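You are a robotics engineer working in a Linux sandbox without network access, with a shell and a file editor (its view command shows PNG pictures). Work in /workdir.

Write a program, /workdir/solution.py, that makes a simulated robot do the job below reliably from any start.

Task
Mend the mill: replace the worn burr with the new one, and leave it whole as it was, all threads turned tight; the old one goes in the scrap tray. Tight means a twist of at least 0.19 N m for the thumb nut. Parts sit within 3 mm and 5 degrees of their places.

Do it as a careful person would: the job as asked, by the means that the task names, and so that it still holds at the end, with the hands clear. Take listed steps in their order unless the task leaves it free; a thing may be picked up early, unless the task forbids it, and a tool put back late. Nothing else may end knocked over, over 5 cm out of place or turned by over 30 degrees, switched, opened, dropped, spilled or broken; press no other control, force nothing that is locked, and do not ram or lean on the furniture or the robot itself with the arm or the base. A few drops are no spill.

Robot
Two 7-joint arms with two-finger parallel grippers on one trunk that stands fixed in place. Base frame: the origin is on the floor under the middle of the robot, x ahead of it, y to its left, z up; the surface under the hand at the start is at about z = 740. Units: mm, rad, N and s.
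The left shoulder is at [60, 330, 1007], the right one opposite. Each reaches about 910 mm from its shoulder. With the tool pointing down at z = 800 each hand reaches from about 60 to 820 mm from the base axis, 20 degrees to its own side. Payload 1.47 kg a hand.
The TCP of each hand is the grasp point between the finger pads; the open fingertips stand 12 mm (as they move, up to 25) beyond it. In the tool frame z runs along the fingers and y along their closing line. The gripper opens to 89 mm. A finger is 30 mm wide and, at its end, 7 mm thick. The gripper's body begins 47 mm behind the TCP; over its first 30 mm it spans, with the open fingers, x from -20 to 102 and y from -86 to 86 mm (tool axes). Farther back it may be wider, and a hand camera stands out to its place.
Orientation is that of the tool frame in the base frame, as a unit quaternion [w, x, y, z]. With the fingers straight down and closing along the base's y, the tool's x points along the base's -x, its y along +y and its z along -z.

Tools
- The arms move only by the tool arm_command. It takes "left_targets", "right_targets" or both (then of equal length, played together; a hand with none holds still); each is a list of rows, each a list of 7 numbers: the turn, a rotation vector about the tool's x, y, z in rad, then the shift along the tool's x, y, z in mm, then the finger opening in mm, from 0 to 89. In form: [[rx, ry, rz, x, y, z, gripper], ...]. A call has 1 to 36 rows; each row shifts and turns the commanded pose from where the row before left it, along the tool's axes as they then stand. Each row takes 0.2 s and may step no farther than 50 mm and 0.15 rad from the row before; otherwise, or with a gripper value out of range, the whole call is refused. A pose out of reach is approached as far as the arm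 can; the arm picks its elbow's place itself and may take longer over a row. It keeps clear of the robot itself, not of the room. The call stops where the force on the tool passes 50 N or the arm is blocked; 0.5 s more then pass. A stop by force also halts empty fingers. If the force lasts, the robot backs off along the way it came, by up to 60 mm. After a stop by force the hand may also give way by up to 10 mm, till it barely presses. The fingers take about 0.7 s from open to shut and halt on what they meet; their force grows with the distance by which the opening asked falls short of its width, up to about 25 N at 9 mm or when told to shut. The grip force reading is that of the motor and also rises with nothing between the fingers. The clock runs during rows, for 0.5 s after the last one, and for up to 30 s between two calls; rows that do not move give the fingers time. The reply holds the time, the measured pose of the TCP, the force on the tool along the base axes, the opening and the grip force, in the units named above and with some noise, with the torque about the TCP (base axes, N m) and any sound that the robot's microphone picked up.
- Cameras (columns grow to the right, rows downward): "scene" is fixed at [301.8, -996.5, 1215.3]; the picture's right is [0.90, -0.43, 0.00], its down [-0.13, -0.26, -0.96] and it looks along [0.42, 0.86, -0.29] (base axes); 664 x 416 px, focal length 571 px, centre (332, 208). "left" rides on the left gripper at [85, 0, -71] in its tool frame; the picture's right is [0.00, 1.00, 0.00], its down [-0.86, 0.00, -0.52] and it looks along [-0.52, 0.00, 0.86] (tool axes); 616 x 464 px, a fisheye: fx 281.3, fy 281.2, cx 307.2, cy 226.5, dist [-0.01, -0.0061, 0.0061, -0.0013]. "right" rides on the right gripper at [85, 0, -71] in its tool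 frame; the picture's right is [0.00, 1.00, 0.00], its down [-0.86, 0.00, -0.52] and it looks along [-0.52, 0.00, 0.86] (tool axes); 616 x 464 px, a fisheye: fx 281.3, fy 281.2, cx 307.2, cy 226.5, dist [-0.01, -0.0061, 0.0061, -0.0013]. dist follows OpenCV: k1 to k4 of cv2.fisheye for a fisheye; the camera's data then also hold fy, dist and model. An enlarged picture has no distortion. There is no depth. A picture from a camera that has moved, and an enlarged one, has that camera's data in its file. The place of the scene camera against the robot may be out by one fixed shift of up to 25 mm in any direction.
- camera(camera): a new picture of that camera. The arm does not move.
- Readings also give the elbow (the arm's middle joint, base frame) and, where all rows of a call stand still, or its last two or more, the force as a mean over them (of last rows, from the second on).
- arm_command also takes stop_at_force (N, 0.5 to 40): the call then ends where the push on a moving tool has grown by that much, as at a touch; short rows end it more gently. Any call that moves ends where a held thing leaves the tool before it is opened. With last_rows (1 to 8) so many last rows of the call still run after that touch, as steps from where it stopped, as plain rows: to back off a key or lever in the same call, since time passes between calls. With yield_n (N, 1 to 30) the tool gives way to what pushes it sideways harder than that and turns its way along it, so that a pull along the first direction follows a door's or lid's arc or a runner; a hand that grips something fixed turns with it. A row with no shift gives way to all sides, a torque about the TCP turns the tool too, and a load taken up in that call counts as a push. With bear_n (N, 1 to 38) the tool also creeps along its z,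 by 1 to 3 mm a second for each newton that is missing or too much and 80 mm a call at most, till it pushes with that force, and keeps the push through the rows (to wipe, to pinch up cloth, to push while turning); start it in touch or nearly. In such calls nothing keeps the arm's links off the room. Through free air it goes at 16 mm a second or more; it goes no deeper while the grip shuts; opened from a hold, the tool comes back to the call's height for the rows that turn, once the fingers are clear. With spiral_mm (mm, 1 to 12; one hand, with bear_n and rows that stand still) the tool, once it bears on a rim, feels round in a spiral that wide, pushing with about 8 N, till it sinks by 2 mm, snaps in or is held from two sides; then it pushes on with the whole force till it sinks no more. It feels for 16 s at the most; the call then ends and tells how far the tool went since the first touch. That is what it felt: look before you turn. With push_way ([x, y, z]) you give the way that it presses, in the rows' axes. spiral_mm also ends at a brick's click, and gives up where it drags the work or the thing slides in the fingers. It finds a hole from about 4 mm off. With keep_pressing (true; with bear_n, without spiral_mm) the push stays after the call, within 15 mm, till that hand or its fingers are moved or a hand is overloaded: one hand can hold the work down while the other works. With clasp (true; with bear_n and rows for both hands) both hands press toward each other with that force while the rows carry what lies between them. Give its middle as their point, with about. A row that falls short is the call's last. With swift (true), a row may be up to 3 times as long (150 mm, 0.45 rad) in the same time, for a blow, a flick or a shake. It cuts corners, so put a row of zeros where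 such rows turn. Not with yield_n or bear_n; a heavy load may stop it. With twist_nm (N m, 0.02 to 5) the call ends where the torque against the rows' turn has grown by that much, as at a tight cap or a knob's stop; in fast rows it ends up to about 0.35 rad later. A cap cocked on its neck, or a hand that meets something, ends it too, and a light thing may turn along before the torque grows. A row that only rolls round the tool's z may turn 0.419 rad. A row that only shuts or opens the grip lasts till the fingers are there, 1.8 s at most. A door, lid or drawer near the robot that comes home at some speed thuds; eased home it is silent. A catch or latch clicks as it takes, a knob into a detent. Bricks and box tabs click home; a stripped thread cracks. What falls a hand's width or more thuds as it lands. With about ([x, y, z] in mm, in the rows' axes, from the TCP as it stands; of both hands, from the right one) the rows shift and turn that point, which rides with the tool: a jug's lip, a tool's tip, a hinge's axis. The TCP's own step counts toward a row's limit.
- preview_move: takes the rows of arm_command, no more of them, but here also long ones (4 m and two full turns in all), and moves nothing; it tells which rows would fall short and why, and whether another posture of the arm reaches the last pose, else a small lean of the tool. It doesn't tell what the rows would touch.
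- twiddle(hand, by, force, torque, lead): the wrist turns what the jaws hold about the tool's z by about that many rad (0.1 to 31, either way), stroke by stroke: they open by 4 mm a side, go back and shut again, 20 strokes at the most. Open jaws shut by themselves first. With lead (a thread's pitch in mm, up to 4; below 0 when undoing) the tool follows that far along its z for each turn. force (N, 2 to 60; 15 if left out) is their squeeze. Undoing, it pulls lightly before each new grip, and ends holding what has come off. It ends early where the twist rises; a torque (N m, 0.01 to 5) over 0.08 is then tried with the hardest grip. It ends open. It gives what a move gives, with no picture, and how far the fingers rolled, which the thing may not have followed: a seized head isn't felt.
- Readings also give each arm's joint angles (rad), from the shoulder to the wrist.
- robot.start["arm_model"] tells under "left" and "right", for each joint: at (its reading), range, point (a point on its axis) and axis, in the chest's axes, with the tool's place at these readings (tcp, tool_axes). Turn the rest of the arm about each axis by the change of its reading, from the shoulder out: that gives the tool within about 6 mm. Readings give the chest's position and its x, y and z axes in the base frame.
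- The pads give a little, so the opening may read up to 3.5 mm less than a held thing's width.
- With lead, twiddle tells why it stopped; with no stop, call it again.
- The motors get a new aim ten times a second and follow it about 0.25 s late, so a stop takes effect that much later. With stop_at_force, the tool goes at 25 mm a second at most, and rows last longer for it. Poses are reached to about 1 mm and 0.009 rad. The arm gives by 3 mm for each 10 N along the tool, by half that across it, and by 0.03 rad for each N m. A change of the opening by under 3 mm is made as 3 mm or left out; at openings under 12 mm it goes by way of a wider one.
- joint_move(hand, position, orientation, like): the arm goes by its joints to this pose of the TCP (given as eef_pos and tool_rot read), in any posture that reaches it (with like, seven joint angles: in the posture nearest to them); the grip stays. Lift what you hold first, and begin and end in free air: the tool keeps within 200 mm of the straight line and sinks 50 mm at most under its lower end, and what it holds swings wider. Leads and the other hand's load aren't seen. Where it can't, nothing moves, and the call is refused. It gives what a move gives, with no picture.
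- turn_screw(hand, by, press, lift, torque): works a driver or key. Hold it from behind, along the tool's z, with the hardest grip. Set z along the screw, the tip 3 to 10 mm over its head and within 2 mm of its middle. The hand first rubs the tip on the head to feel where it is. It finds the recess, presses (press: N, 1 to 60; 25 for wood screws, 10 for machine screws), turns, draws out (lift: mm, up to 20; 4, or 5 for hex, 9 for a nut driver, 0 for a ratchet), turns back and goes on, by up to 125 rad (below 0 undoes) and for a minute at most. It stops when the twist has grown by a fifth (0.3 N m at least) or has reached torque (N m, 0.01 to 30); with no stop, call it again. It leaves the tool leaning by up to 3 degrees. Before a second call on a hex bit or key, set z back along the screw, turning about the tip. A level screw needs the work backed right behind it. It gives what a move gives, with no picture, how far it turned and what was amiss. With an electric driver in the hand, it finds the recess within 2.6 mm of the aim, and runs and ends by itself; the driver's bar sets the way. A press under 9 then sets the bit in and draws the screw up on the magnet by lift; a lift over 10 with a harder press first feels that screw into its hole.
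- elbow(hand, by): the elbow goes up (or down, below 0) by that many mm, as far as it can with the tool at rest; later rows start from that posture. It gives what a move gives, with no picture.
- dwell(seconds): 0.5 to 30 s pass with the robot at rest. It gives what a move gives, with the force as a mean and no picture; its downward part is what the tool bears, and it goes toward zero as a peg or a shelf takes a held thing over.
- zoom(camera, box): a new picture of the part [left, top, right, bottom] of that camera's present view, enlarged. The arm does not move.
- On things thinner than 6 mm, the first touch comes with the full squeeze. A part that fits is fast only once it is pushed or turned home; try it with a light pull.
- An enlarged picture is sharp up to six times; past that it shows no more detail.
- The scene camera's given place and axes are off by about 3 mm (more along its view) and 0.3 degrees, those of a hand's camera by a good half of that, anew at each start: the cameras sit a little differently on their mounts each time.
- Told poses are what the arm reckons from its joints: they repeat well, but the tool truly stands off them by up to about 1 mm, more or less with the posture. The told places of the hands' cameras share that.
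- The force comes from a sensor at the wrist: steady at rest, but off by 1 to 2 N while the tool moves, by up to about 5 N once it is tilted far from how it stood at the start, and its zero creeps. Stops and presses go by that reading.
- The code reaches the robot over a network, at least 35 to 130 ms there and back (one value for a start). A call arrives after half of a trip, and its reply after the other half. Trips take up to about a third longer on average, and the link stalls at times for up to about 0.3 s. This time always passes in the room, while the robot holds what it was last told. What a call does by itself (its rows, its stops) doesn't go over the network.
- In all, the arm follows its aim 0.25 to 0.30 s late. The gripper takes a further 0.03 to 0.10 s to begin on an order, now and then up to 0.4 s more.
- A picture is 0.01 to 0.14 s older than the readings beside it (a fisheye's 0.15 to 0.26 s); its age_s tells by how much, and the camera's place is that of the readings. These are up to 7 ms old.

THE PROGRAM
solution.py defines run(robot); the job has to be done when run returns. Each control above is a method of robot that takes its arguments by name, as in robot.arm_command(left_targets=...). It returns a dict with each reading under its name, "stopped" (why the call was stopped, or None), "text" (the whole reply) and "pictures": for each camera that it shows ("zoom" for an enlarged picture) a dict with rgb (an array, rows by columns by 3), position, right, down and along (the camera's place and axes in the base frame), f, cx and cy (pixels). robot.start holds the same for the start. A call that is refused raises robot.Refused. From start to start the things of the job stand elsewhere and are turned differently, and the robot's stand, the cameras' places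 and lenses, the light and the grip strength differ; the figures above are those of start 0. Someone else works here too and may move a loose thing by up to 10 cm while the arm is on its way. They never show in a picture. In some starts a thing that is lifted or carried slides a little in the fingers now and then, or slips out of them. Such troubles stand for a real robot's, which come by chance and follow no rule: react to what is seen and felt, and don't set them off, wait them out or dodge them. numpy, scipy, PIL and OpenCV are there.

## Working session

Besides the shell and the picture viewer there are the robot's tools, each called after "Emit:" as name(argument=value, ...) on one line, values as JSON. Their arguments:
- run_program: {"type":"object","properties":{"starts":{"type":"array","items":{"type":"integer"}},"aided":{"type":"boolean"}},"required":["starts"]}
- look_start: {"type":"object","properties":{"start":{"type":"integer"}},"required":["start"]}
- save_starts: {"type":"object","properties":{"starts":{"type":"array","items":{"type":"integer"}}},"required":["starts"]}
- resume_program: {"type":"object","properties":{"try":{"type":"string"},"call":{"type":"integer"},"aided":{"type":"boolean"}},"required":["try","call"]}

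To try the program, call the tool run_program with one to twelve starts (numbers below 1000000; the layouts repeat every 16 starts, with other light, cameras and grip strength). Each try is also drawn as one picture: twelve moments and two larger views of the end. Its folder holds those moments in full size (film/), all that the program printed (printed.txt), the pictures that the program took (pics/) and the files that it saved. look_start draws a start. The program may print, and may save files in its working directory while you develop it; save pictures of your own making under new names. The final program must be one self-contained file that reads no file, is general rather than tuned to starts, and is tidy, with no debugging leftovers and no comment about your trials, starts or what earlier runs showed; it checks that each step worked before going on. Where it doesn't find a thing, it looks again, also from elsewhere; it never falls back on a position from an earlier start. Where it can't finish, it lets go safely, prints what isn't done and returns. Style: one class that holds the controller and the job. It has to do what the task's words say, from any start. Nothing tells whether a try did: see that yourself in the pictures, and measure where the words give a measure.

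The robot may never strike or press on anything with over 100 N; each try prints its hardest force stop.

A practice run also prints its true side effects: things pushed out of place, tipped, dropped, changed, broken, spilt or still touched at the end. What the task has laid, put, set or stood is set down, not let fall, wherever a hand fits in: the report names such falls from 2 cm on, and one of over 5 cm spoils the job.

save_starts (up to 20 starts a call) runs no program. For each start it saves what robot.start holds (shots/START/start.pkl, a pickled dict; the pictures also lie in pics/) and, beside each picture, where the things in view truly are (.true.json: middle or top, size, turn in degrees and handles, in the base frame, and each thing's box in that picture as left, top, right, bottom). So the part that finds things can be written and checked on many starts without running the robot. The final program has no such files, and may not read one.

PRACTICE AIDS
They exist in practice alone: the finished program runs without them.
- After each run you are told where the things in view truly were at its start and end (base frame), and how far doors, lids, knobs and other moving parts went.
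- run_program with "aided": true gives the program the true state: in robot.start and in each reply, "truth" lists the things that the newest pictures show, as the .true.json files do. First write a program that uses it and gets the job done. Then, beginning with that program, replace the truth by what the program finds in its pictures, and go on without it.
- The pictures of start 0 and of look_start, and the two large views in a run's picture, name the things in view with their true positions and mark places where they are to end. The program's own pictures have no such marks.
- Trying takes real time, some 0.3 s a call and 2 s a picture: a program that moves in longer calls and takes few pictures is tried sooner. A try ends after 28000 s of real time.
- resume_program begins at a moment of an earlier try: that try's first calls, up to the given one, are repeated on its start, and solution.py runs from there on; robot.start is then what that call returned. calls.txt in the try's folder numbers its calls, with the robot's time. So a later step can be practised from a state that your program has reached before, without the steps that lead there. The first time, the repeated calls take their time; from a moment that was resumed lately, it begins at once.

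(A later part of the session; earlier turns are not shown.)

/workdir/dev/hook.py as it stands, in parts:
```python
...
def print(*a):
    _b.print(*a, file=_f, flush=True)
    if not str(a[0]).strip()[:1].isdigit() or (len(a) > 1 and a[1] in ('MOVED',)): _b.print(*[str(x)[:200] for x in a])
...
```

```bash
cd /workdir/runs && for s in 4 7 6; do echo == $s; grep -v "^ *[0-9.]* *   [0-9][0-9] " 016_start$s/log.txt | cut -c1-260 | tail -22; done; ls 016_start4
```

```text
== 4
 136.8 PLAN crank heading -90 tilt 0
 149.5 TOOK crank r p [631.4 -10.4 950. ] tw 1.06 F [ 0.3 -0.1 -1.3] T 0.0 o 24.1 q [ 0.3  0.7  0.3  1.1 -0.2  1.4 -1. ]
 158.7 LOWER crank [475. -75. 740.] left -0.6 stop r p [474.4 -72.8 766.1] tw 1.02 F [0.4 0.  0. ] T -0.01 o 24.1 q [ 0.3  0.4  0.3  2.1 -0.3  0.7 -0.8]  err [ 1. -1.  0.] yaw -90.0 tilt 0
 162.5 PLAN hopper heading -170 tilt 38
 181.6 TOOK hopper r p [638.5 -55.9 982.1] tw -0.27 F [-0.4 -0.2 -2.2] T -0.01 o 7.2 q [ 0.   0.5  0.3  1.4  0.6  1.2 -0.1]
 191.3 LOWER hopper [375.  25. 740.] left 0.6 stop r p [382.6 -18.1 801.9] tw -0.59 F [-0.8 -0.3 -1.4] T -0.05 o 7.2 q [ 0.2  0.2  0.4  2.5  1.2  0.6 -0.7]  err [ 0. -1.  0.] yaw -91.0 tilt 0
 195.0 PLAN worn burr heading -90 tilt 0
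 214.6 TOOK worn burr r p [631.3 -10.9 982.3] tw 1.06 F [ 0.1 -0.3 -2. ] T -0.01 o 20.8 q [ 0.3  0.7  0.4  1.  -0.2  1.5 -1. ]
 224.2 LOWER worn burr [425. 175. 740.] left 0.5 stop r p [424.3 176.  800.1] tw 0.62 F [-0.1 -0.2 -2.1] T -0.01 o 20.8 q [ 0.7  0.8  0.4  1.5 -0.3  1.  -0.4]  err [ 1. -1.  0.] yaw -90.0 tilt 0
 236.2 PLAN worn burr heading 90 tilt 0
 248.2 TOOK worn burr l p [425.6 173.8 815. ] tw -1.16 F [ 0.3 -0.3 -2.5] T 0.0 o 20.8 q [ 0.2  0.   0.2  2.5 -0.   0.6 -1.1]
 252.1    tray (array([560.2, 367.1, 744. ]), ' err [-1.8 -7.9  0. ] yaw -68.0 tilt None')
 259.2 LOWER worn burr [565.7 370.8 744. ] left 3.8 stop l p [564.7 373.8 803.2] tw -1.65 F [ 0.1 -0.5 -2.2] T 0.0 o 20.8 q [-0.1  0.4  0.   2.1 -0.   0.7 -1.6]  err [ 0.7 -6.2  0. ] yaw -90.0 tilt 0
 263.1    tray (array([561.7, 363.2, 744. ]), ' err [ -0.3 -11.8   0. ] yaw -68.0 tilt None')
 269.1 PLAN new burr heading -90 tilt 0
 281.4 TOOK new burr r p [ 668.  -224.4  814.4] tw 1.40 F [ 0.1 -0.3 -2.5] T -0.01 o 21.2 q [ 0.1  0.7  0.1  1.6 -0.1  0.9 -1.3]
 283.1 SLID new burr [ 0.6  0.1 36.4] [-27.  -38.7 220.6] tilt 108 [628.0, -252.0, 758.0] r p [ 667.6 -224.7  978.4] tw 1.40 F [ 0.  -0.2 -0.7] T -0.01 o 0.0 q [ 0.1  0.5  0.1  1.3 -0.1  1.3 -1.4]
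 283.1 TEXT heard: thud
 283.1 STOP stopped in row 6 (right hand): the held thing left the tool; the commanded pose is now the measured one r p [ 667.6 -224.7  978.4] tw 1.40 F [ 0.  -0.2 -0.7] T -0.01 o 0.0 q [ 0.1  0.5  0.1  1.3 -0.1  1.3 -1.4]
Trying again: the new burr is not in the fingers.
Stopped: the new burr is nowhere to be seen. Not done: fit the new burr, fit the hopper, fit the crank, fit the thumb nut.
 350.7 END calls 166 {'new burr': ([627.0, -249.0, 757.0], 99.0, 107), 'brass hopper': ([375.0, 26.0, 770.0], -91.0, 0), 'mill crank': ([474.0, -117.0, 759.0], -90.0, 0), 'thumb nut': ([499.0, 102.0, 748.0], -65.0, 0), 'worn burr': ([565.0, 377.0, 767.0], -90.
== 7
  43.3 PLAN thumb nut heading -90 tilt 0
 124.1 TOOK thumb nut r p [ 630.7 -108.8  949.9] tw 2.00 F [-0.1  0.  -0.8] T 0.0 o 24.1 q [ 0.   0.5  0.5  1.4 -0.2  1.2 -1.9]
 133.8 LOWER thumb nut [500.   0. 740.] left -0.3 stop r p [499.9  -2.6 765.8] tw 0.93 F [0.1 0.3 0. ] T 0.01 o 24.1 q [ 0.3  0.6  0.4  1.9 -0.3  0.7 -0.7]  err [0. 1. 0.] yaw -22.0 tilt 0
 137.4 PLAN crank heading -90 tilt 0
 149.7 TOOK crank r p [ 630.7 -109.1  949.8] tw 1.20 F [-0.2  0.2 -0.9] T 0.0 o 24.1 q [ 0.1  0.5  0.3  1.4 -0.2  1.2 -1.1]
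 159.4 LOWER crank [ 475. -175.  740.] left -0.1 stop r p [ 473.9 -173.1  766.5] tw 1.21 F [-0.4 -0.1  0.8] T 0.01 o 24.1 q [ 0.1  0.3  0.3  2.3 -0.3  0.6 -1. ]  err [1. 0. 0.] yaw -90.0 tilt 1
 163.2 PLAN hopper heading -170 tilt 38
 182.0 TOOK hopper r p [ 638.8 -152.8  983.4] tw -0.13 F [-1.7 -0.3 -2.3] T -0.17 o 7.2 q [-0.1  0.5  0.2  1.5  0.6  1.3 -0.3]
 191.8 LOWER hopper [375. -75. 740.] left -0.3 stop r p [ 382.2 -118.8  799.8] tw -0.41 F [-1.9 -0.2 -2.1] T -0.18 o 7.2 q [-0.   0.1  0.3  2.6  1.1  0.7 -0.8]  err [0. 1. 0.] yaw -91.0 tilt 0
 195.4 PLAN worn burr heading -90 tilt 0
 214.7 TOOK worn burr r p [ 630.3 -108.7  983.2] tw 1.20 F [-0.3  0.  -2.3] T 0.0 o 20.9 q [ 0.1  0.5  0.4  1.3 -0.2  1.3 -1.1]
 224.3 LOWER worn burr [450. 100. 740.] left 0.1 stop r p [449.9  99.2 799.6] tw 0.74 F [-0.2  0.  -2.2] T 0.0 o 20.9 q [ 0.5  0.6  0.4  1.7 -0.3  0.9 -0.5]  err [0. 2. 0.] yaw -90.0 tilt 0
 236.0 PLAN worn burr heading 90 tilt 0
 248.5 TOOK worn burr l p [449.6  96.6 815.1] tw -1.03 F [ 0.5 -0.4 -2.2] T -0.01 o 20.9 q [ 0.2  0.2  0.3  2.3 -0.1  0.7 -1. ]
 250.7 MOVED scrap [619.0, 211.0, 744.0] -> [631. 215. 744.] -96.0 None
 250.7 MOVED scrap tray [619.0, 211.0, 752.0] -> [631. 215. 752.] -96.0 0
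 250.7 SLID worn burr [-1.5 -0.4 37.1] [ -0.7  81.7 101.1] tilt 99 [507.0, 193.0, 760.0] l p [589.1 192.4 860.8] tw -1.32 F [ 0.  -0.4 -0.3] T -0.01 o 0.0 q [ 0.1  0.4  0.2  1.9 -0.1  0.9 -1.3]
 250.7 STOP stopped in row 6 (left hand): the held thing left the tool; the commanded pose is now the measured one l p [589.1 192.4 860.8] tw -1.32 F [ 0.  -0.4 -0.3] T -0.01 o 0.0 q [ 0.1  0.4  0.2  1.9 -0.1  0.9 -1.3]
Trying again: the worn burr is not in the fingers.
Stopped: the worn burr is nowhere to be seen. Not done: put the worn burr in the scrap tray, fit the new burr, fit the hopper, fit the crank, fit the thumb nut.
 312.8 TEXT left hand out of reach, approached as far as the arm can: row 9 (row 9: the arm is stretched; short by 5.0 mm and 0.0 rad)
 315.8 END calls 148 {'new burr': ([607.0, -302.0, 763.0], -10.0, 0), 'brass hopper': ([375.0, -76.0, 770.0], -91.0, 0), 'mill crank': ([474.0, -218.0, 759.0], -90.0, 0), 'thumb nut': ([500.0, -1.0, 748.0], -22.0, 0), 'worn burr': ([504.0, 194.0, 757.0], -155.
== 6
  10.1    tray (array([626.4, 370.5, 744. ]), ' err [-1.6 -2.5  0. ] yaw -125.0 tilt None')
  35.8 CAL [ 0.5 -0.8  1.6] [ 1.  -1.9 -0.4] mill 630.32 -61.40
  55.4 PLAN thumb nut heading -90 tilt 0
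 137.9 TOOK thumb nut r p [629.8 -61.6 949.4] tw 2.00 F [-0.1 -0.2 -0.4] T -0.01 o 24.1 q [-0.   0.7  0.7  1.3 -0.4  1.3 -1.8]
Trying again: the thumb nut does not show as it should in the fingers.
the thumb nut does not show as it should in the fingers
 156.3 PLAN thumb nut heading -90 tilt 0
Trying again: the thumb nut is not where it was.
Stopped: the thumb nut is nowhere to be seen. Not done: take off the thumb nut, take off the crank, take off the hopper, take off the worn burr, put the worn burr in the scrap tray, fit the new burr, fit the hopper, fit the crank, fit the thumb nut.
 234.9 TEXT right hand out of reach, approached as far as the arm can: row 7 (row 7: the arm is stretched; short by 4.0 mm and 0.0 rad)
 236.9 END calls 98 {'new burr': ([443.0, -148.0, 763.0], -129.0, 0), 'brass hopper': ([630.0, -60.0, 839.0], -90.0, 0), 'mill crank': ([630.0, -104.0, 899.0], -90.0, 4), 'thumb nut': ([501.0, 43.0, 751.0], -59.0, 47), 'worn burr': ([630.0, -60.0, 828.0], -90.
01_find_mill.pkl
02_find_mill.pkl
03_measure_mill_mill.pkl
04_measure_mill_mill.pkl
05_measure_mill_mill.pkl
06_measure_mill_mill.pkl
07_measure_mill_mill.pkl
08_find_newburr.pkl
09_find_newburr.pkl
10_find_thumbnut.pkl
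11_inspect_hold_thumbnut.pkl
12_find_thumbnut.pkl
13_find_crank.pkl
14_inspect_hold_crank.pkl
15_find_crank.pkl
16_find_hopper.pkl
17_inspect_hold_hopper.pkl
18_find_hopper.pkl
19_find_wornburr.pkl
20_inspect_hold_wornburr.pkl
21_find_wornburr.pkl
22_find_wornburr.pkl
23_find_wornburr.pkl
24_find_wornburr.pkl
25_inspect_hold_wornburr.pkl
26_find_wornburr.pkl
27_find_newburr.pkl
28_find_newburr.pkl
29_find_newburr.pkl
30_find_newburr.pkl
31_find_newburr.pkl
32_find_newburr.pkl
33_find_newburr.pkl
34_find_newburr.pkl
35_find_newburr.pkl
36_find_newburr.pkl
37_find_newburr.pkl
38_find_newburr.pkl
39_find_newburr.pkl
40_find_newburr.pkl
41_find_newburr.pkl
42_find_newburr.pkl
43_find_newburr.pkl
44_find_newburr.pkl
45_find_newburr.pkl
46_find_newburr.pkl
47_find_newburr.pkl
48_find_newburr.pkl
49_find_newburr.pkl
bare.png
calls.txt
film
film.png
log.txt
pics
printed.txt
solution.py
```

```bash
cd /workdir/runs && grep -H "SLID\|MOVED\|Trying" 016*/log.txt 014*/log.txt | cut -c1-230
```

```text
016_start10/log.txt: 253.9 SLID worn burr [-2.1  0.2 36.8] [-1.5  0.6 42.7] tilt 0 [572.0, 318.0, 828.0] l p [572.7 316.5 870.7] tw -1.54 F [-0.3  0.4 -1.9] T -0.01 o 20.9 q [-0.1  0.3  0.2  2.  -0.1  0.9 -1.5]
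016_start10/log.txt: 386.9 SLID thumb nut [-1.1  0.6 17.4] [ 22.7 -65.7 149.5] tilt 43 [433.0, 123.0, 751.0] r p [499.2 100.  900.2] tw 0.80 F [-0.1 -0.1 -0.1] T 0.02 o 0.0 q [ 0.6  0.6  0.2  1.5 -0.1  1.1 -0.7]
016_start10/log.txt:Trying again: the thumb nut is not in the fingers.
016_start10/log.txt: 426.4 SLID thumb nut [-1.2  0.6 17.4] [ 0.8 -0.2 19.2] tilt 0 [630.0, -10.0, 910.0] r p [629.8  -9.2 929.2] tw -2.00 F [-3.7 -1.2  0.4] T 0.04 o 23.9 q [ 0.7  0.7 -0.3  1.2  0.2  1.3  1.9]
016_start10/log.txt: 494.3 SLID thumb nut [ 0.8 -0.2 19.2] [-1.7 -0.1 19.3] tilt 0 [630.0, -10.0, 905.0] r p [630.2  -8.4 924.3] tw 1.00 F [-1.7 -0.2 -0.2] T -0.03 o 25.2 q [ 0.3  0.7  0.3  1.2 -0.2  1.3 -0.9]
016_start11/log.txt: 282.8 SLID new burr [ 0.   0.8 37.5] [ 10.2   4.4 209.3] tilt 20 [635.0, -231.0, 772.0] r p [ 627.9 -239.4  981.3] tw 1.15 F [-0.1 -0.7 -0.3] T -0.01 o 0.0 q [ 0.1  0.4  0.1  1.5 -0.   1.2 -1.1]
016_start11/log.txt:Trying again: the new burr is not in the fingers.
016_start11/log.txt: 283.7 MOVED new burr [635.0, -231.0, 772.0] -> [ 634. -234.  763.] -145.0 0
016_start11/log.txt: 430.2 SLID thumb nut [ 0.7  0.4 18.7] [-2.  -0.5 19.5] tilt 0 [680.0, -110.0, 910.0] r p [ 679.3 -111.9  929.5] tw -2.00 F [ 2.1 -1.6 -0.3] T 0.0 o 24.1 q [ 0.5  0.7 -0.3  1.1  0.2  1.3  1.9]
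016_start11/log.txt: 495.7 SLID thumb nut [-2.  -0.5 19.5] [ 0.5  0.4 19.3] tilt 0 [680.0, -110.0, 905.0] r p [ 679.5 -110.3  924.3] tw 1.00 F [ 3.  -0.3 -0.4] T 0.07 o 24.4 q [ 0.2  0.7  0.3  1.1 -0.2  1.3 -0.9]
016_start13/log.txt: 431.1 SLID thumb nut [ 0.6 -1.8 18. ] [-0.4  1.1 18.3] tilt 0 [680.0, -110.0, 911.0] r p [ 681.  -110.6  929.3] tw -1.99 F [3.3 1.  3. ] T 0.03 o 24.0 q [ 0.5  0.7 -0.3  1.1  0.2  1.3  1.9]
016_start14/log.txt: 420.1 SLID thumb nut [ 0.2 -0.4 18.2] [-1.4  0.2 20.2] tilt 0 [630.0, 40.0, 910.0] r p [630.3  38.6 930.2] tw -2.00 F [ 4.   0.  -0.8] T 0.02 o 23.9 q [ 0.7  0.8 -0.2  0.9  0.2  1.4  1.9]
016_start14/log.txt: 478.8 SLID thumb nut [-1.4  0.2 20.2] [ 0.6 -0.7 18.9] tilt 0 [630.0, 40.0, 905.0] r p [630.6  39.4 923.9] tw 1.00 F [ 2.3  1.4 -0.8] T -0.06 o 24.4 q [ 0.4  0.8  0.3  0.9 -0.2  1.4 -0.9]
016_start2/log.txt: 246.8 MOVED worn burr [426.0, 25.0, 763.0] -> [416.  55. 763.] -90.0 0
016_start2/log.txt: 248.1 MOVED worn burr [416.0, 55.0, 763.0] -> [404.  95. 763.] -90.0 0
016_start2/log.txt:Trying again: the worn burr is not where it was.
016_start3/log.txt: 433.7 SLID thumb nut [ 0.2  0.  17.6] [ 0.   0.  20.4] tilt 0 [630.0, -60.0, 908.0] r p [630.  -60.  928.4] tw -2.01 F [-0.4 -3.1  1. ] T 0.02 o 24.0 q [ 0.6  0.6 -0.2  1.3  0.1  1.2  1.9]
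016_start4/log.txt: 283.1 SLID new burr [ 0.6  0.1 36.4] [-27.  -38.7 220.6] tilt 108 [628.0, -252.0, 758.0] r p [ 667.6 -224.7  978.4] tw 1.40 F [ 0.  -0.2 -0.7] T -0.01 o 0.0 q [ 0.1  0.5  0.1  1.3 -0.1  1.3 -1.4]
016_start4/log.txt:Trying again: the new burr is not in the fingers.
016_start5/log.txt: 119.2 MOVED thumb nut [630.0, -60.0, 911.0] -> [630. -59. 920.] -17.0 0
016_start5/log.txt: 261.4 SLID worn burr [ 0.9 -0.4 37.1] [ 0.7 -0.4 40.5] tilt 0 [595.0, 278.0, 767.0] l p [595.2 278.6 807.5] tw -1.48 F [-0.2  0.7 -2.3] T 0.0 o 20.8 q [-0.   0.4  0.1  1.9 -0.1  0.8 -1.4]
016_start5/log.txt: 394.9 SLID thumb nut [-2.   0.7 18.4] [ 0.6 -0.5 18.2] tilt 0 [630.0, -60.0, 911.0] r p [629.5 -59.4 929.2] tw -1.95 F [-4.1 -3.4 -0.1] T 0.02 o 24.0 q [ 0.6  0.6 -0.2  1.3  0.1  1.2  1.9]
016_start5/log.txt: 475.1 SLID thumb nut [ 0.6 -0.5 18.2] [-2.5  0.9 19.5] tilt 0 [630.0, -60.0, 905.0] r p [629.5 -57.4 924.5] tw 1.00 F [-3.  -0.9  0.4] T 0.0 o 24.0 q [ 0.2  0.6  0.3  1.3 -0.2  1.2 -0.9]
016_start6/log.txt:Trying again: the thumb nut does not show as it should in the fingers.
016_start6/log.txt:Trying again: the thumb nut is not where it was.
016_start7/log.txt: 250.7 MOVED scrap [619.0, 211.0, 744.0] -> [631. 215. 744.] -96.0 None
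016_start7/log.txt: 250.7 MOVED scrap tray [619.0, 211.0, 752.0] -> [631. 215. 752.] -96.0 0
016_start7/log.txt: 250.7 SLID worn burr [-1.5 -0.4 37.1] [ -0.7  81.7 101.1] tilt 99 [507.0, 193.0, 760.0] l p [589.1 192.4 860.8] tw -1.32 F [ 0.  -0.4 -0.3] T -0.01 o 0.0 q [ 0.1  0.4  0.2  1.9 -0.1  0.9 -1.3]
016_start7/log.txt:Trying again: the worn burr is not in the fingers.
014_start8/log.txt: 454.0 SLID thumb nut [ 1.  -0.5 18.1] [-2.2  0.  19.7] tilt 0 [630.0, 40.0, 909.0] r p [630.3  38.  928.7] tw -2.00 F [ 0.8 -2.3  1.3] T 0.02 o 24.0 q [ 0.7  0.8 -0.2  0.9  0.1  1.4  1.9]
014_start8/log.txt: 472.1 SLID thumb nut [-2.2  0.  19.7] [-0.5 -0.3 17.7] tilt 0 [630.0, 40.0, 908.0] r p [629.8  39.5 925.7] tw -2.00 F [ 0.2  0.2 -0.2] T 0.02 o 24.0 q [ 0.7  0.8 -0.2  0.9  0.2  1.4  1.9]
014_start9/log.txt:Trying again: the new burr is not on its seat.
014_start9/log.txt: 377.4 MOVED brass hopper [623.0, -400.0, 770.0] -> [ 678. -426.  770.] -88.0 0
014_start9/log.txt:Trying again: the hopper is not where it was.
```

```bash
cd /workdir && grep "   [0-9][0-9] " runs/016_start6/log.txt | sed -n 8,18p | cut -c1-220; cat dev/dr.py; cd dev; python dr.py ../pics/s1.png 3 ../runs/016_start6/1[0-5]_*.pkl; grep "   [0-9][0-9] " ../runs/014_start9/log.txt | grep "new burr" | cut -c1-200
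```

```text
  42.4    08 find new burr span 130 score 0.38 at [ 587.6 -111.7  740. ] d [-42.7  99.7   0. ] [0. 0. 0.] err [144.6  36.3   0. ] yaw -129.0 tilt 0
  42.4    09 find new burr span 8 score 0.32 at [ 587.6 -112.   740. ] d [ 0.  -0.3  0. ] [0. 0. 0.] err [144.6  36.    0. ] yaw -129.0 tilt 0
  45.8    10 find new burr span 130 score 0.31 at [ 741.4 -276.5  740. ] d [ 91.4 -26.5   0. ] [0. 0. 0.] err [ 298.4 -128.5    0. ] yaw -129.0 tilt 0
  50.2    11 find new burr span 130 score 0.36 at [588.5  -7.7 740. ] d [-61.5  42.3   0. ] [0. 0. 0.] err [145.5 140.3   0. ] yaw -129.0 tilt 0
  50.2    12 find new burr span 8 score 0.31 at [588.9  -7.9 740. ] d [ 0.4 -0.1  0. ] [0. 0. 0.] err [145.9 140.1   0. ] yaw -129.0 tilt 0
  55.4    13 find new burr span 130 score 0.75 at [ 443.7 -149.4  740. ] d [ -6.3 100.6   0. ] [0. 0. 0.] err [ 0.7 -1.4  0. ] yaw -129.0 tilt 0
  55.4    14 find new burr span 8 score 0.81 at [ 443.7 -149.5  740. ] d [-0.  -0.1  0. ] [0. 0. 0.] err [ 0.7 -1.5  0. ] yaw -129.0 tilt 0
  64.9    15 find thumb nut span 0 score 0.74 at [630.  -61.2 896.3] d [-0.2 -0.3 -0.7] [0.  0.  0.2] err [ 0.  -1.2 -0.7] yaw -90.0 tilt 0
 144.3    16 inspect_hold thumb nut span 9 score 0.21 at [498.9  54.3 762.5] d [-4.1  0.4 -2.1] [0.  1.6 5.8] err [-0.1 10.3 13.5] yaw -59.0 tilt 45
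 150.1    17 inspect_hold thumb nut span 9 score 0.20 at [500.4  50.6 761.7] d [-0.8  0.7 -3.4] [ -0.  -13.9 -13.5] err [ 0.4  6.6 12.7] yaw -59.0 tilt 45
 165.1    18 find thumb nut span 0 score 0.30 at [630.4 -61.9 894.9] d [-0.5 -0.  -2.1] [ 0.  0. -7.] err [ 129.4 -104.9  161.9] yaw -59.0 tilt 47
# draw fits: python dev/dr.py out cols files
from t1 import *
fs=sys.argv[3:]; ims=[]
for f in fs:
    v=L(f); ims.append(draw(v,PARTS[v['name']],v['found']))
sheet(ims,sys.argv[1],int(sys.argv[2]),min(616,1850//int(sys.argv[2])),[f.split('/')[-2]+' '+f.split('/')[-1][:-4]+' %.2f'%L(f)['score'] for f in fs])
  43.4    08 find new burr span 130 score 0.40 at [ 637.8 -211.   740. ] d [-43.4  99.3   0. ] [0. 0. 0.] err [-183.2  -42.     0. ] yaw -142.0 tilt 0
  43.4    09 find new burr span 8 score 0.34 at [ 638.1 -210.3  740. ] d [0.3 0.7 0. ] [0. 0. 0.] err [-182.9  -41.3    0. ] yaw -142.0 tilt 0
  46.6    10 find new burr span 130 score 0.40 at [ 634.4 -204.1  740. ] d [-15.6  45.9   0. ] [0. 0. 0.] err [-186.6  -35.1    0. ] yaw -142.0 tilt 0
  46.6    11 find new burr span 8 score 0.36 at [ 634.8 -204.4  740. ] d [ 0.4 -0.3  0. ] [0. 0. 0.] err [-186.2  -35.4    0. ] yaw -142.0 tilt 0
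  50.5    12 find new burr span 130 score 0.29 at [ 758.4 -356.7  740. ] d [108.4  93.3   0. ] [0. 0. 0.] err [ -62.6 -187.7    0. ] yaw -142.0 tilt 0
  53.8    13 find new burr span 130 score 0.76 at [ 821.4 -167.8  740. ] d [-28.6  82.2   0. ] [0. 0. 0.] err [0.4 1.2 0. ] yaw -142.0 tilt 0
  53.8    14 find new burr span 8 score 0.72 at [ 821.8 -168.5  740. ] d [ 0.5 -0.6  0. ] [0. 0. 0.] err [0.8 0.5 0. ] yaw -142.0 tilt 0
 300.6    32 find new burr span 130 score 0.73 at [ 821.4 -168.3  740. ] d [-0.4  0.2  0. ] [0. 0. 0.] err [0.4 0.7 0. ] yaw -142.0 tilt 0
 300.6    33 find new burr span 8 score 0.68 at [ 822.5 -168.7  740. ] d [ 1.  -0.4  0. ] [0. 0. 0.] err [1.5 0.3 0. ] yaw -142.0 tilt 0
 308.1    34 find new burr span 12 score 0.59 at [ 822.1 -169.   740. ] d [-0.4 -0.4  0. ] [0. 0. 0.] err [ 1.1 -0.   0. ] yaw -142.0 tilt 0
 321.6    35 inspect_hold new burr span 9 score 0.82 at [ 682.9 -163.5  923. ] d [ 2.   1.  -0.2] [ 0.   0.1 -0. ] err [ 0.9 -0.5 -1. ] yaw -83.0 tilt 1
 335.3    36 find new burr span 0 score 0.74 at [ 681.5 -160.5  808.9] d [0.2 0.4 3.9] [0. 0. 0.] err [ 1.5 -0.5  3.9] yaw -84.0 tilt 0
 341.8    37 find new burr span 0 score 0.62 at [ 681.6 -160.4  804.9] d [-0.1  0.1 -4. ] [0. 0. 0.] err [ 1.6 -0.4 -0.1] yaw -84.0 tilt 0
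 355.8    38 inspect_hold new burr span 9 score 0.77 at [ 682.9 -161.   923.3] d [ 0.7  1.5 -0.5] [-0.   0.3 -0. ] err [ 1.9 -1.   0.3] yaw -91.0 tilt 0
 367.9    39 find new burr span 0 score 0.67 at [ 681.6 -160.7  804. ] d [ 0.5  0.4 -1. ] [0. 0. 0.] err [ 1.6 -0.7 -1. ] yaw -90.0 tilt 0
```

View /workdir/pics/s1.png

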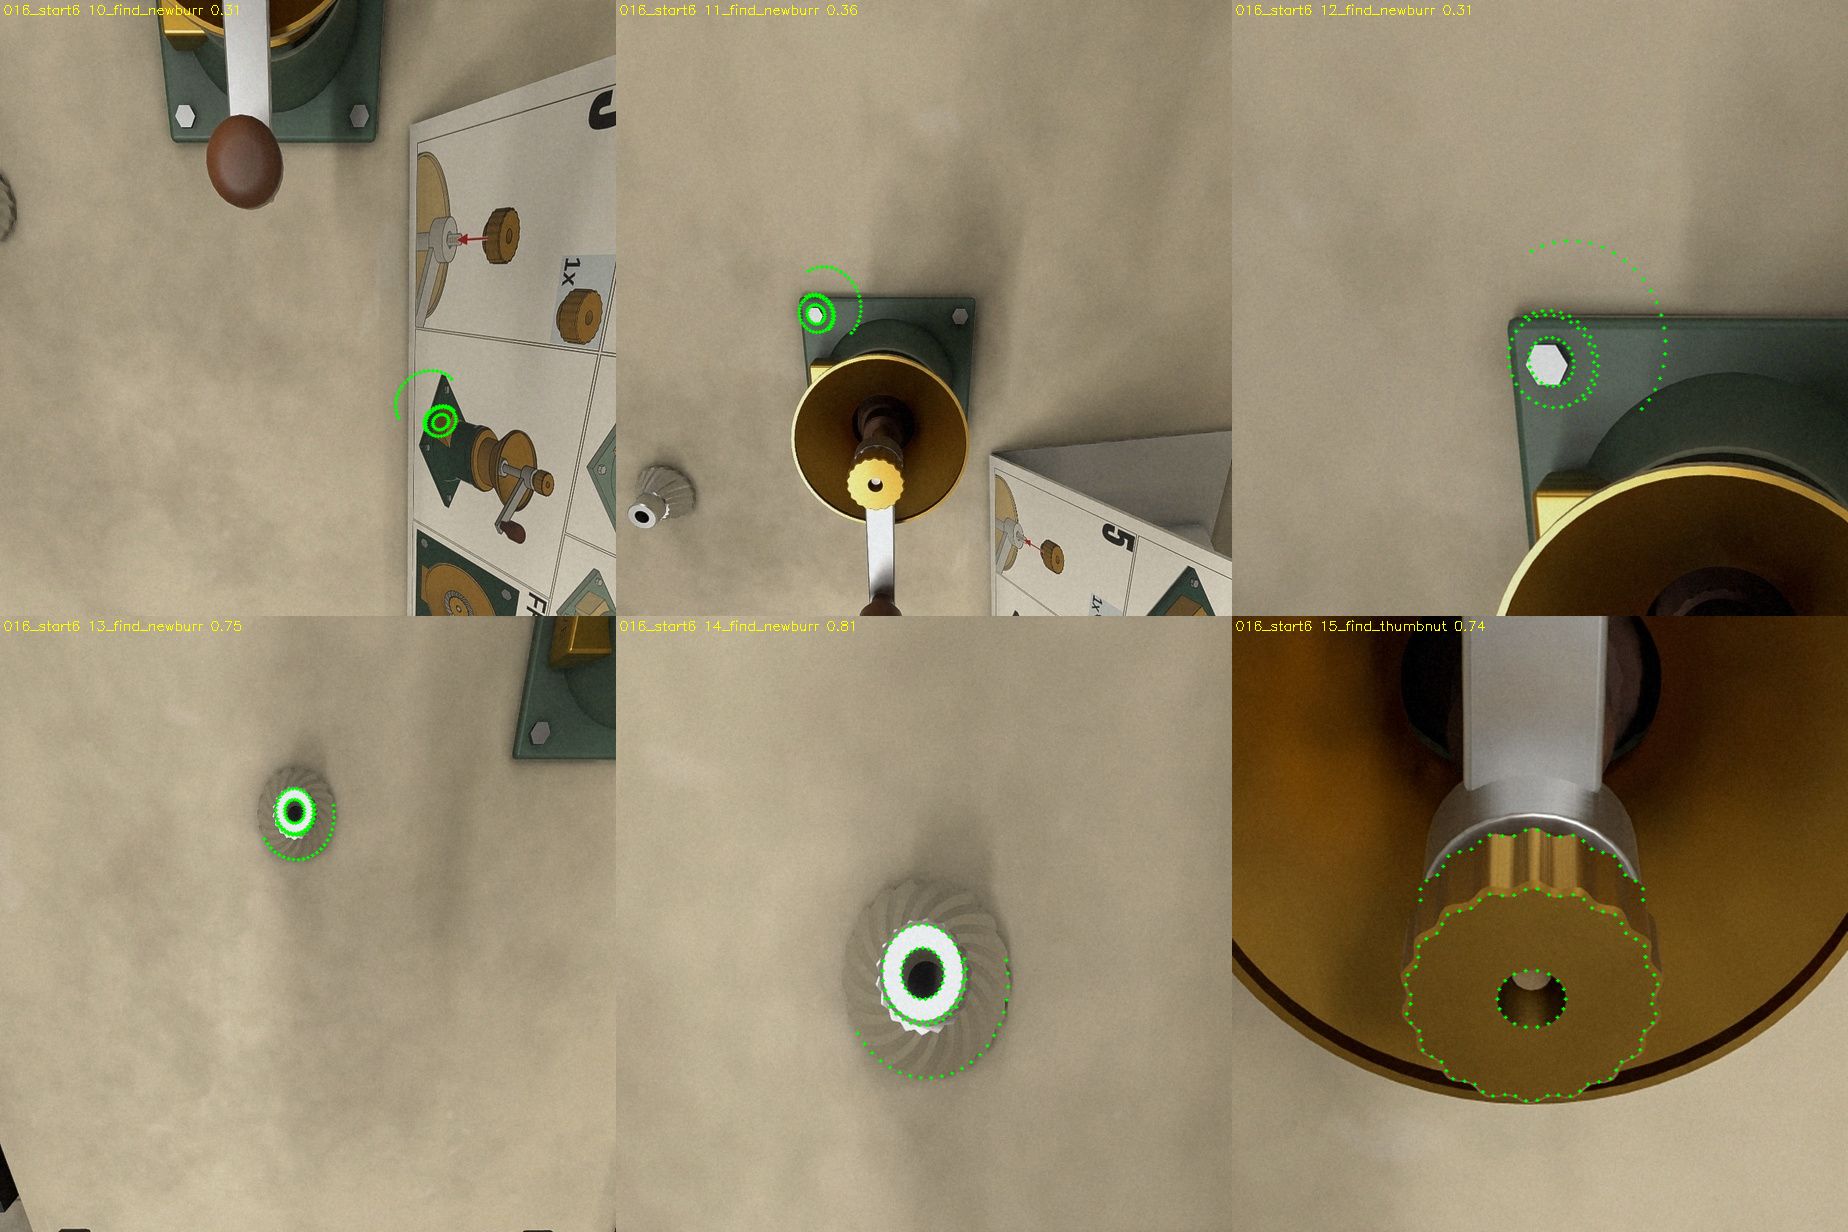

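```bash
cd /workdir/dev; python dr.py ../pics/s1.png 3 ../runs/016_start6/1[6-8]_*.pkl; cat ../runs/016_start6/calls.txt | sed -n 50,75p | cut -c1-200; grep -n "" ../runs/016_start6/printed.txt | head -20 | cut -c1-300
```

```text
50 55.7 s zoom
51 56.3 s zoom
52 62.5 s arm_command
53 63.8 s arm_command
54 64.9 s dwell
55 65.0 s zoom
56 66.3 s arm_command
57 69.4 s arm_command
58 72.8 s arm_command
59 76.1 s arm_command
60 79.4 s arm_command
61 83.1 s arm_command
62 86.5 s arm_command
63 90.2 s arm_command
64 93.5 s arm_command
65 96.7 s arm_command
66 100.0 s arm_command
67 103.2 s arm_command
68 106.7 s arm_command
69 110.1 s arm_command
70 113.3 s arm_command
71 117.0 s arm_command
72 120.3 s arm_command
73 123.5 s arm_command
74 127.0 s arm_command
75 130.3 s arm_command
1:Trying again: the thumb nut does not show as it should in the fingers.
2:the thumb nut does not show as it should in the fingers
3:Trying again: the thumb nut is not where it was.
4:Stopped: the thumb nut is nowhere to be seen. Not done: take off the thumb nut, take off the crank, take off the hopper, take off the worn burr, put the worn burr in the scrap tray, fit the new burr, 
```

View /workdir/pics/s1.png

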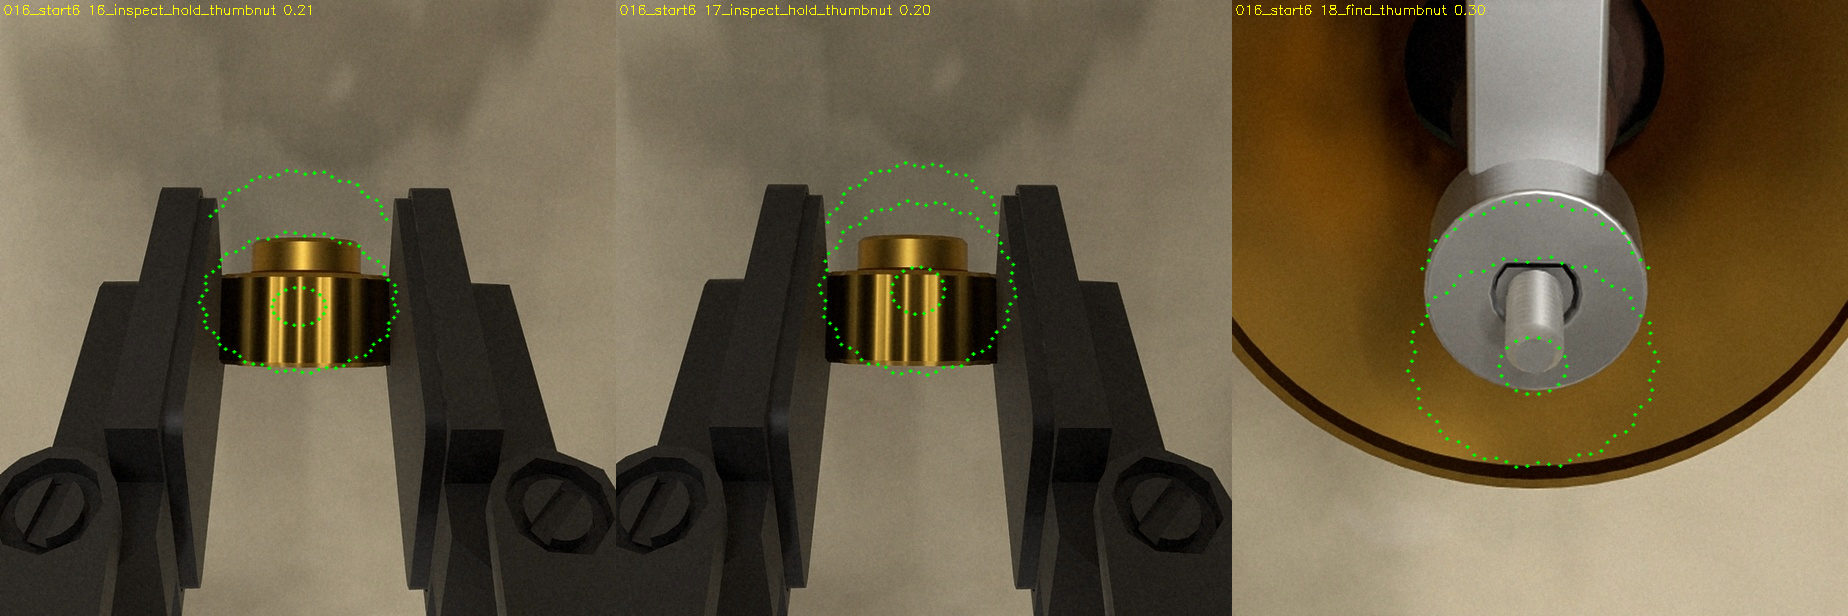

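```bash
cd /workdir/dev; grep "   [0-9][0-9] " ../runs/016_start4/log.txt | sed -n 29,36p | cut -c1-200;  grep "   [0-9][0-9] " ../runs/016_start7/log.txt | sed -n 25,32p | cut -c1-200; cat ds.py | head -40; ls ../runs/016_start4/pics | tail -5; python ds.py ../pics/s1.png 3 616 ../runs/016_start4/3[0-2]_*.pkl ../runs/016_start7/2[7-9]_*.pkl
```

```text
 273.7    29 find new burr span 12 score 0.84 at [ 668.4 -225.   740. ] d [-0.3  0.2  0. ] [0. 0. 0.] err [ 1.4 -1.   0. ] yaw 15.0 tilt 0
 289.0    30 find new burr span 130 score 0.31 at [ 649.2 -234.9  740. ] d [ 10.1 -18.2   0. ] [ 0.  0. -0.] err [22.2 14.1 12. ] yaw 99.0 tilt 107
 291.7    31 find new burr span 130 score 0.30 at [ 647.1 -237.6  740. ] d [-12.4  -2.9   0. ] [ 0.  0. -0.] err [20.1 11.4 12. ] yaw 99.0 tilt 107
 295.1    32 find new burr span 130 score 0.42 at [587.3  37.6 740. ] d [-87.6 -62.7   0. ] [ 0.  0. -0.] err [-39.7 286.6  12. ] yaw 99.0 tilt 107
 295.1    33 find new burr span 8 score 0.29 at [588.7  38.1 740. ] d [-0.5  1.4  0. ] [ 0.  0. -0.] err [-38.3 287.1  12. ] yaw 99.0 tilt 107
 299.2    34 find new burr span 130 score 0.51 at [ 877.1 -241.7  740. ] d [-8.3 27.1  0. ] [ 0.  0. -0.] err [250.1   7.3  12. ] yaw 99.0 tilt 107
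 299.2    35 find new burr span 8 score 0.38 at [ 878.4 -242.5  740. ] d [0.7 1.3 0. ] [ 0.  0. -0.] err [251.4   6.5  12. ] yaw 99.0 tilt 107
 303.6    36 find new burr span 130 score 0.25 at [ 477.6 -164.5  740. ] d [-85.5  27.6   0. ] [ 0.  0. -0.] err [-149.4   84.5   12. ] yaw 99.0 tilt 107
 256.9    25 find worn burr span 130 score 0.36 at [498.6 191.5 740. ] d [-0.9 90.3  0. ] [ 0.  0. -0.] err [-5.4 -2.5 19. ] yaw -155.0 tilt 107
 256.9    26 find worn burr span 8 score 0.28 at [497.6 191.9 740. ] d [0.4 0.9 0. ] [ 0.  0. -0.] err [-6.4 -2.1 19. ] yaw -155.0 tilt 107
 260.2    27 find worn burr span 130 score 0.28 at [526.  174.2 740. ] d [-75.8 124.    0. ] [ 0.  0. -0.] err [ 22.  -19.8  19. ] yaw -155.0 tilt 107
 263.7    28 find worn burr span 130 score 0.30 at [483.8 196.8 740. ] d [-53.2 -33.8   0. ] [ 0.  0. -0.] err [-20.2   2.8  19. ] yaw -155.0 tilt 107
 267.5    29 find worn burr span 130 score 0.32 at [531.2 153.  740. ] d [103.  118.8   0. ] [ 0.  0. -0.] err [ 27.2 -41.   19. ] yaw -155.0 tilt 107
 271.1    30 find worn burr span 130 score 0.27 at [511.  157.8 740. ] d [107.8 -61.    0. ] [ 0.  0. -0.] err [  7.  -36.2  19. ] yaw -155.0 tilt 107
 276.6    31 find worn burr span 130 score -0.07 at [522.8 571.4 740. ] d [121.4 127.2   0. ] [ 0.  0. -0.] err [ 18.8 377.4  19. ] yaw -155.0 tilt 107
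 280.8    32 find worn burr span 130 score -0.25 at [720.  247.6 740. ] d [ -2.4 130.    0. ] [ 0.  0. -0.] err [216.   53.6  19. ] yaw -155.0 tilt 107
import sys,glob,pickle,cv2,numpy as np
def L(f):
    p=pickle.load(open(f,'rb'))
    if p['rgb'].ndim<3: p['rgb']=cv2.imdecode(p['rgb'],1)
    return p
def sheet(ims,out,cols=4,w=400,labels=None):
    T=[]
    for i,im in enumerate(ims):
        h=int(im.shape[0]*w/im.shape[1]); t=np.zeros((w,w,3),np.uint8); r=cv2.resize(im,(w,h),interpolation=cv2.INTER_AREA)[:w]; t[:r.shape[0]]=r
        if labels: cv2.putText(t,labels[i],(3,14),0,0.45,(255,255,0),1)
        T.append(t)
    while len(T)%cols: T.append(np.zeros((w,w,3),np.uint8))
    cv2.imwrite(out,np.vstack([np.hstack(T[i:i+cols]) for i in range(0,len(T),cols)])[...,::-1])
if __name__=='__main__':
    fs=sys.argv[4:]
    sheet([L(f)['rgb'] for f in fs],sys.argv[1],int(sys.argv[2]),int(sys.argv[3]),[f.split('/')[-2][4:]+' '+f.split('/')[-1][:-4] for f in fs])
270_right.png
271_zoom.json
271_zoom.png
272_zoom.json
272_zoom.png
```

View /workdir/pics/s1.png

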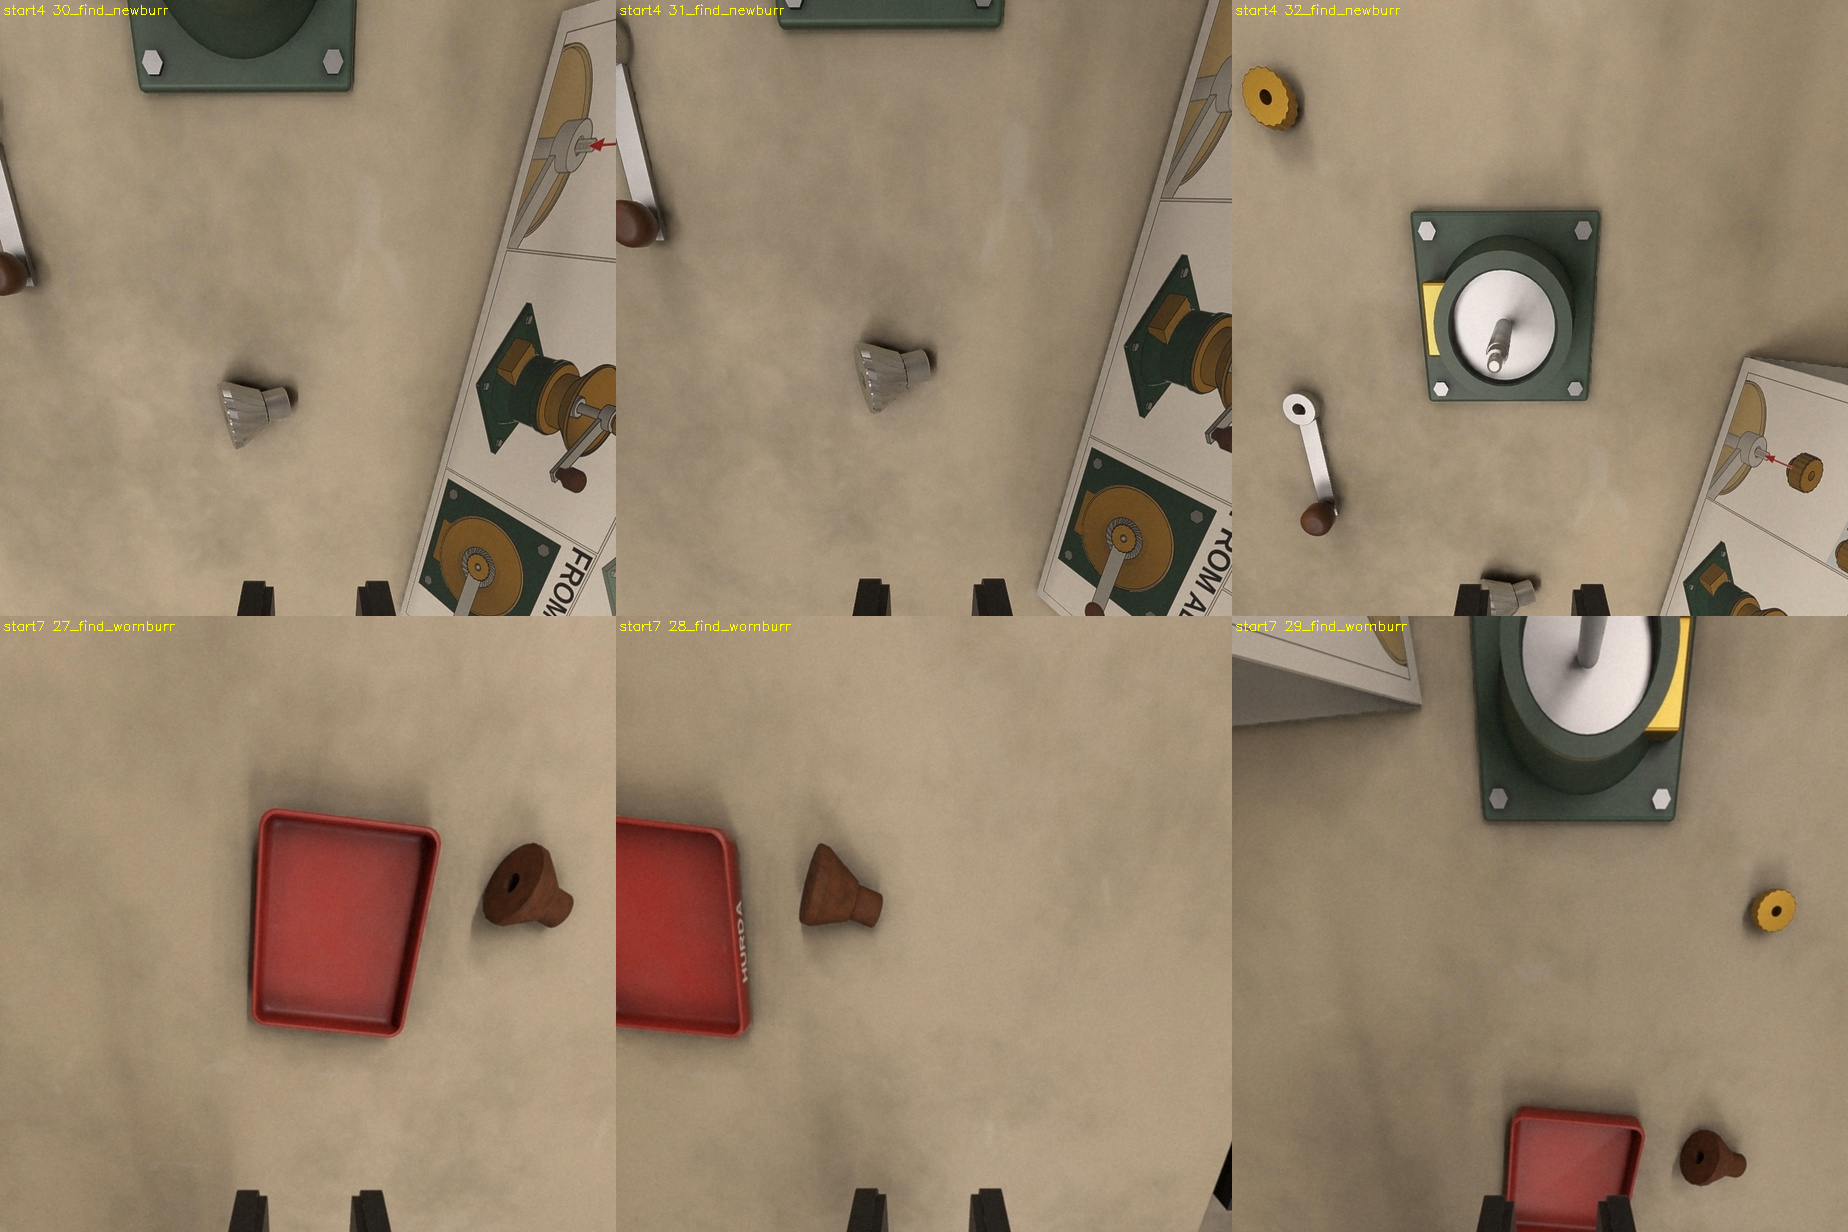

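```bash
cd /workdir; sed -n 76,90p runs/016_start6/calls.txt; cat > solution.py <<'E'
import numpy as np
def run(robot):
    d=robot.start
    def show(d):
        t=[t for t in d.get('truth',[]) if t['name']=='thumb nut']
        print(d['clock'],d['right_eef_pos'],d['right_force'],d['right_opening'],[(x['centre'],x['yaw'],x['tilt']) for x in t])
    show(d)
    show(robot.dwell(seconds=0.5))
    show(robot.camera(camera='right')) if 'clock' in robot.camera(camera='right') else None
E
```

```text
76 133.8 s arm_command
77 135.8 s arm_command
78 136.7 s arm_command
79 137.9 s arm_command
80 141.1 s arm_command
81 143.2 s arm_command
82 144.3 s dwell
83 144.4 s zoom
84 146.3 s arm_command
85 148.1 s arm_command
86 149.0 s arm_command
87 150.1 s dwell
88 150.2 s zoom
89 152.4 s arm_command
90 153.4 s arm_command
```

Emit:
resume_program(try="016_start6", call=75, aided=true)

```text
start 6: the program ran to its end; ended at 132 s after 2 calls; force stops 0; side effects: none; picture: runs/017_start6/film.png
truly, at the start (base frame, mm): new burr middle [443.0, -148.0, 763.0], turned -129.0 degrees; brass hopper middle [630.0, -60.0, 839.0], turned -90.0 degrees; mill crank middle [630.0, -103.0, 902.0], turned -90.0 degrees; thumb nut middle [630.0, -60.0, 905.0], turned -90.0 degrees; worn burr middle [630.0, -60.0, 828.0], turned -90.0 degrees; scrap top [628.0, 373.0, 744.0], turned -125.0 degrees
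truly, at the end (base frame, mm): new burr middle [443.0, -148.0, 763.0], turned -129.0 degrees; brass hopper middle [630.0, -60.0, 839.0], turned -90.0 degrees; mill crank middle [630.0, -104.0, 899.0], turned -90.0 degrees; thumb nut middle [630.0, -60.0, 911.0], turned 118.0 degrees; worn burr middle [630.0, -60.0, 828.0], turned -90.0 degrees; scrap top [628.0, 373.0, 744.0], turned -125.0 degrees; leaflet middle [827.0, -311.0, 873.0], turned -84.0 degrees; scrap tray middle [628.0, 373.0, 752.0], turned -125.0 degrees
130.3 [630.0, -61.8, 928.9] [-0.1, 0.2, -0.2] 36.0 [([630.0, -60.0, 911.0], 118.0, 0)]
131.4 [630.3, -62.0, 929.4] [-0.2, 0.3, 0.4] 36.0 [([630.0, -60.0, 911.0], 118.0, 0)]
```

Emit:
resume_program(try="016_start6", call=77, aided=true)

```text
start 6: the program ran to its end; ended at 137 s after 2 calls; force stops 0; side effects: ml nut is still touched; picture: runs/018_start6/film.png
truly, at the start (base frame, mm): new burr middle [443.0, -148.0, 763.0], turned -129.0 degrees; brass hopper middle [630.0, -60.0, 839.0], turned -90.0 degrees; mill crank middle [630.0, -103.0, 902.0], turned -90.0 degrees; thumb nut middle [630.0, -60.0, 905.0], turned -90.0 degrees; worn burr middle [630.0, -60.0, 828.0], turned -90.0 degrees; scrap top [628.0, 373.0, 744.0], turned -125.0 degrees
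truly, at the end (base frame, mm): new burr middle [443.0, -148.0, 763.0], turned -129.0 degrees; brass hopper middle [630.0, -60.0, 839.0], turned -90.0 degrees; mill crank middle [630.0, -104.0, 899.0], turned -90.0 degrees; thumb nut middle [631.0, -63.0, 919.0], turned -18.0 degrees; worn burr middle [630.0, -60.0, 828.0], turned -90.0 degrees; scrap top [628.0, 373.0, 744.0], turned -125.0 degrees; scrap tray middle [628.0, 373.0, 752.0], turned -125.0 degrees; leaflet middle [827.0, -311.0, 873.0], turned -84.0 degrees
135.8 [630.2, -61.5, 937.1] [0.1, 0.2, -0.5] 24.1 [([632.0, -63.0, 919.0], -17.0, 1)]
136.9 [630.1, -61.3, 937.1] [0.3, 0.0, -0.2] 24.1 [([631.0, -62.0, 919.0], -18.0, 1)]
```

Emit:
resume_program(try="016_start6", call=79, aided=true)

```text
start 6: the program ran to its end; ended at 139 s after 2 calls; force stops 0; side effects: ml nut is still touched; picture: runs/019_start6/film.png
truly, at the start (base frame, mm): new burr middle [443.0, -148.0, 763.0], turned -129.0 degrees; brass hopper middle [630.0, -60.0, 839.0], turned -90.0 degrees; mill crank middle [630.0, -103.0, 902.0], turned -90.0 degrees; thumb nut middle [630.0, -60.0, 905.0], turned -90.0 degrees; worn burr middle [630.0, -60.0, 828.0], turned -90.0 degrees; scrap top [628.0, 373.0, 744.0], turned -125.0 degrees
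truly, at the end (base frame, mm): new burr middle [443.0, -148.0, 763.0], turned -129.0 degrees; brass hopper middle [630.0, -60.0, 839.0], turned -90.0 degrees; mill crank middle [630.0, -104.0, 899.0], turned -90.0 degrees; thumb nut middle [631.0, -63.0, 931.0], turned -18.0 degrees; worn burr middle [630.0, -60.0, 828.0], turned -90.0 degrees; scrap top [628.0, 373.0, 744.0], turned -125.0 degrees; scrap tray middle [628.0, 373.0, 752.0], turned -125.0 degrees; leaflet middle [827.0, -311.0, 873.0], turned -84.0 degrees
137.9 [629.7, -61.6, 949.5] [-0.1, -0.2, -0.3] 24.1 [([631.0, -63.0, 931.0], -18.0, 1)]
139.1 [629.8, -61.7, 949.2] [0.1, -0.1, -0.8] 24.1 [([631.0, -63.0, 931.0], -18.0, 1)]
```

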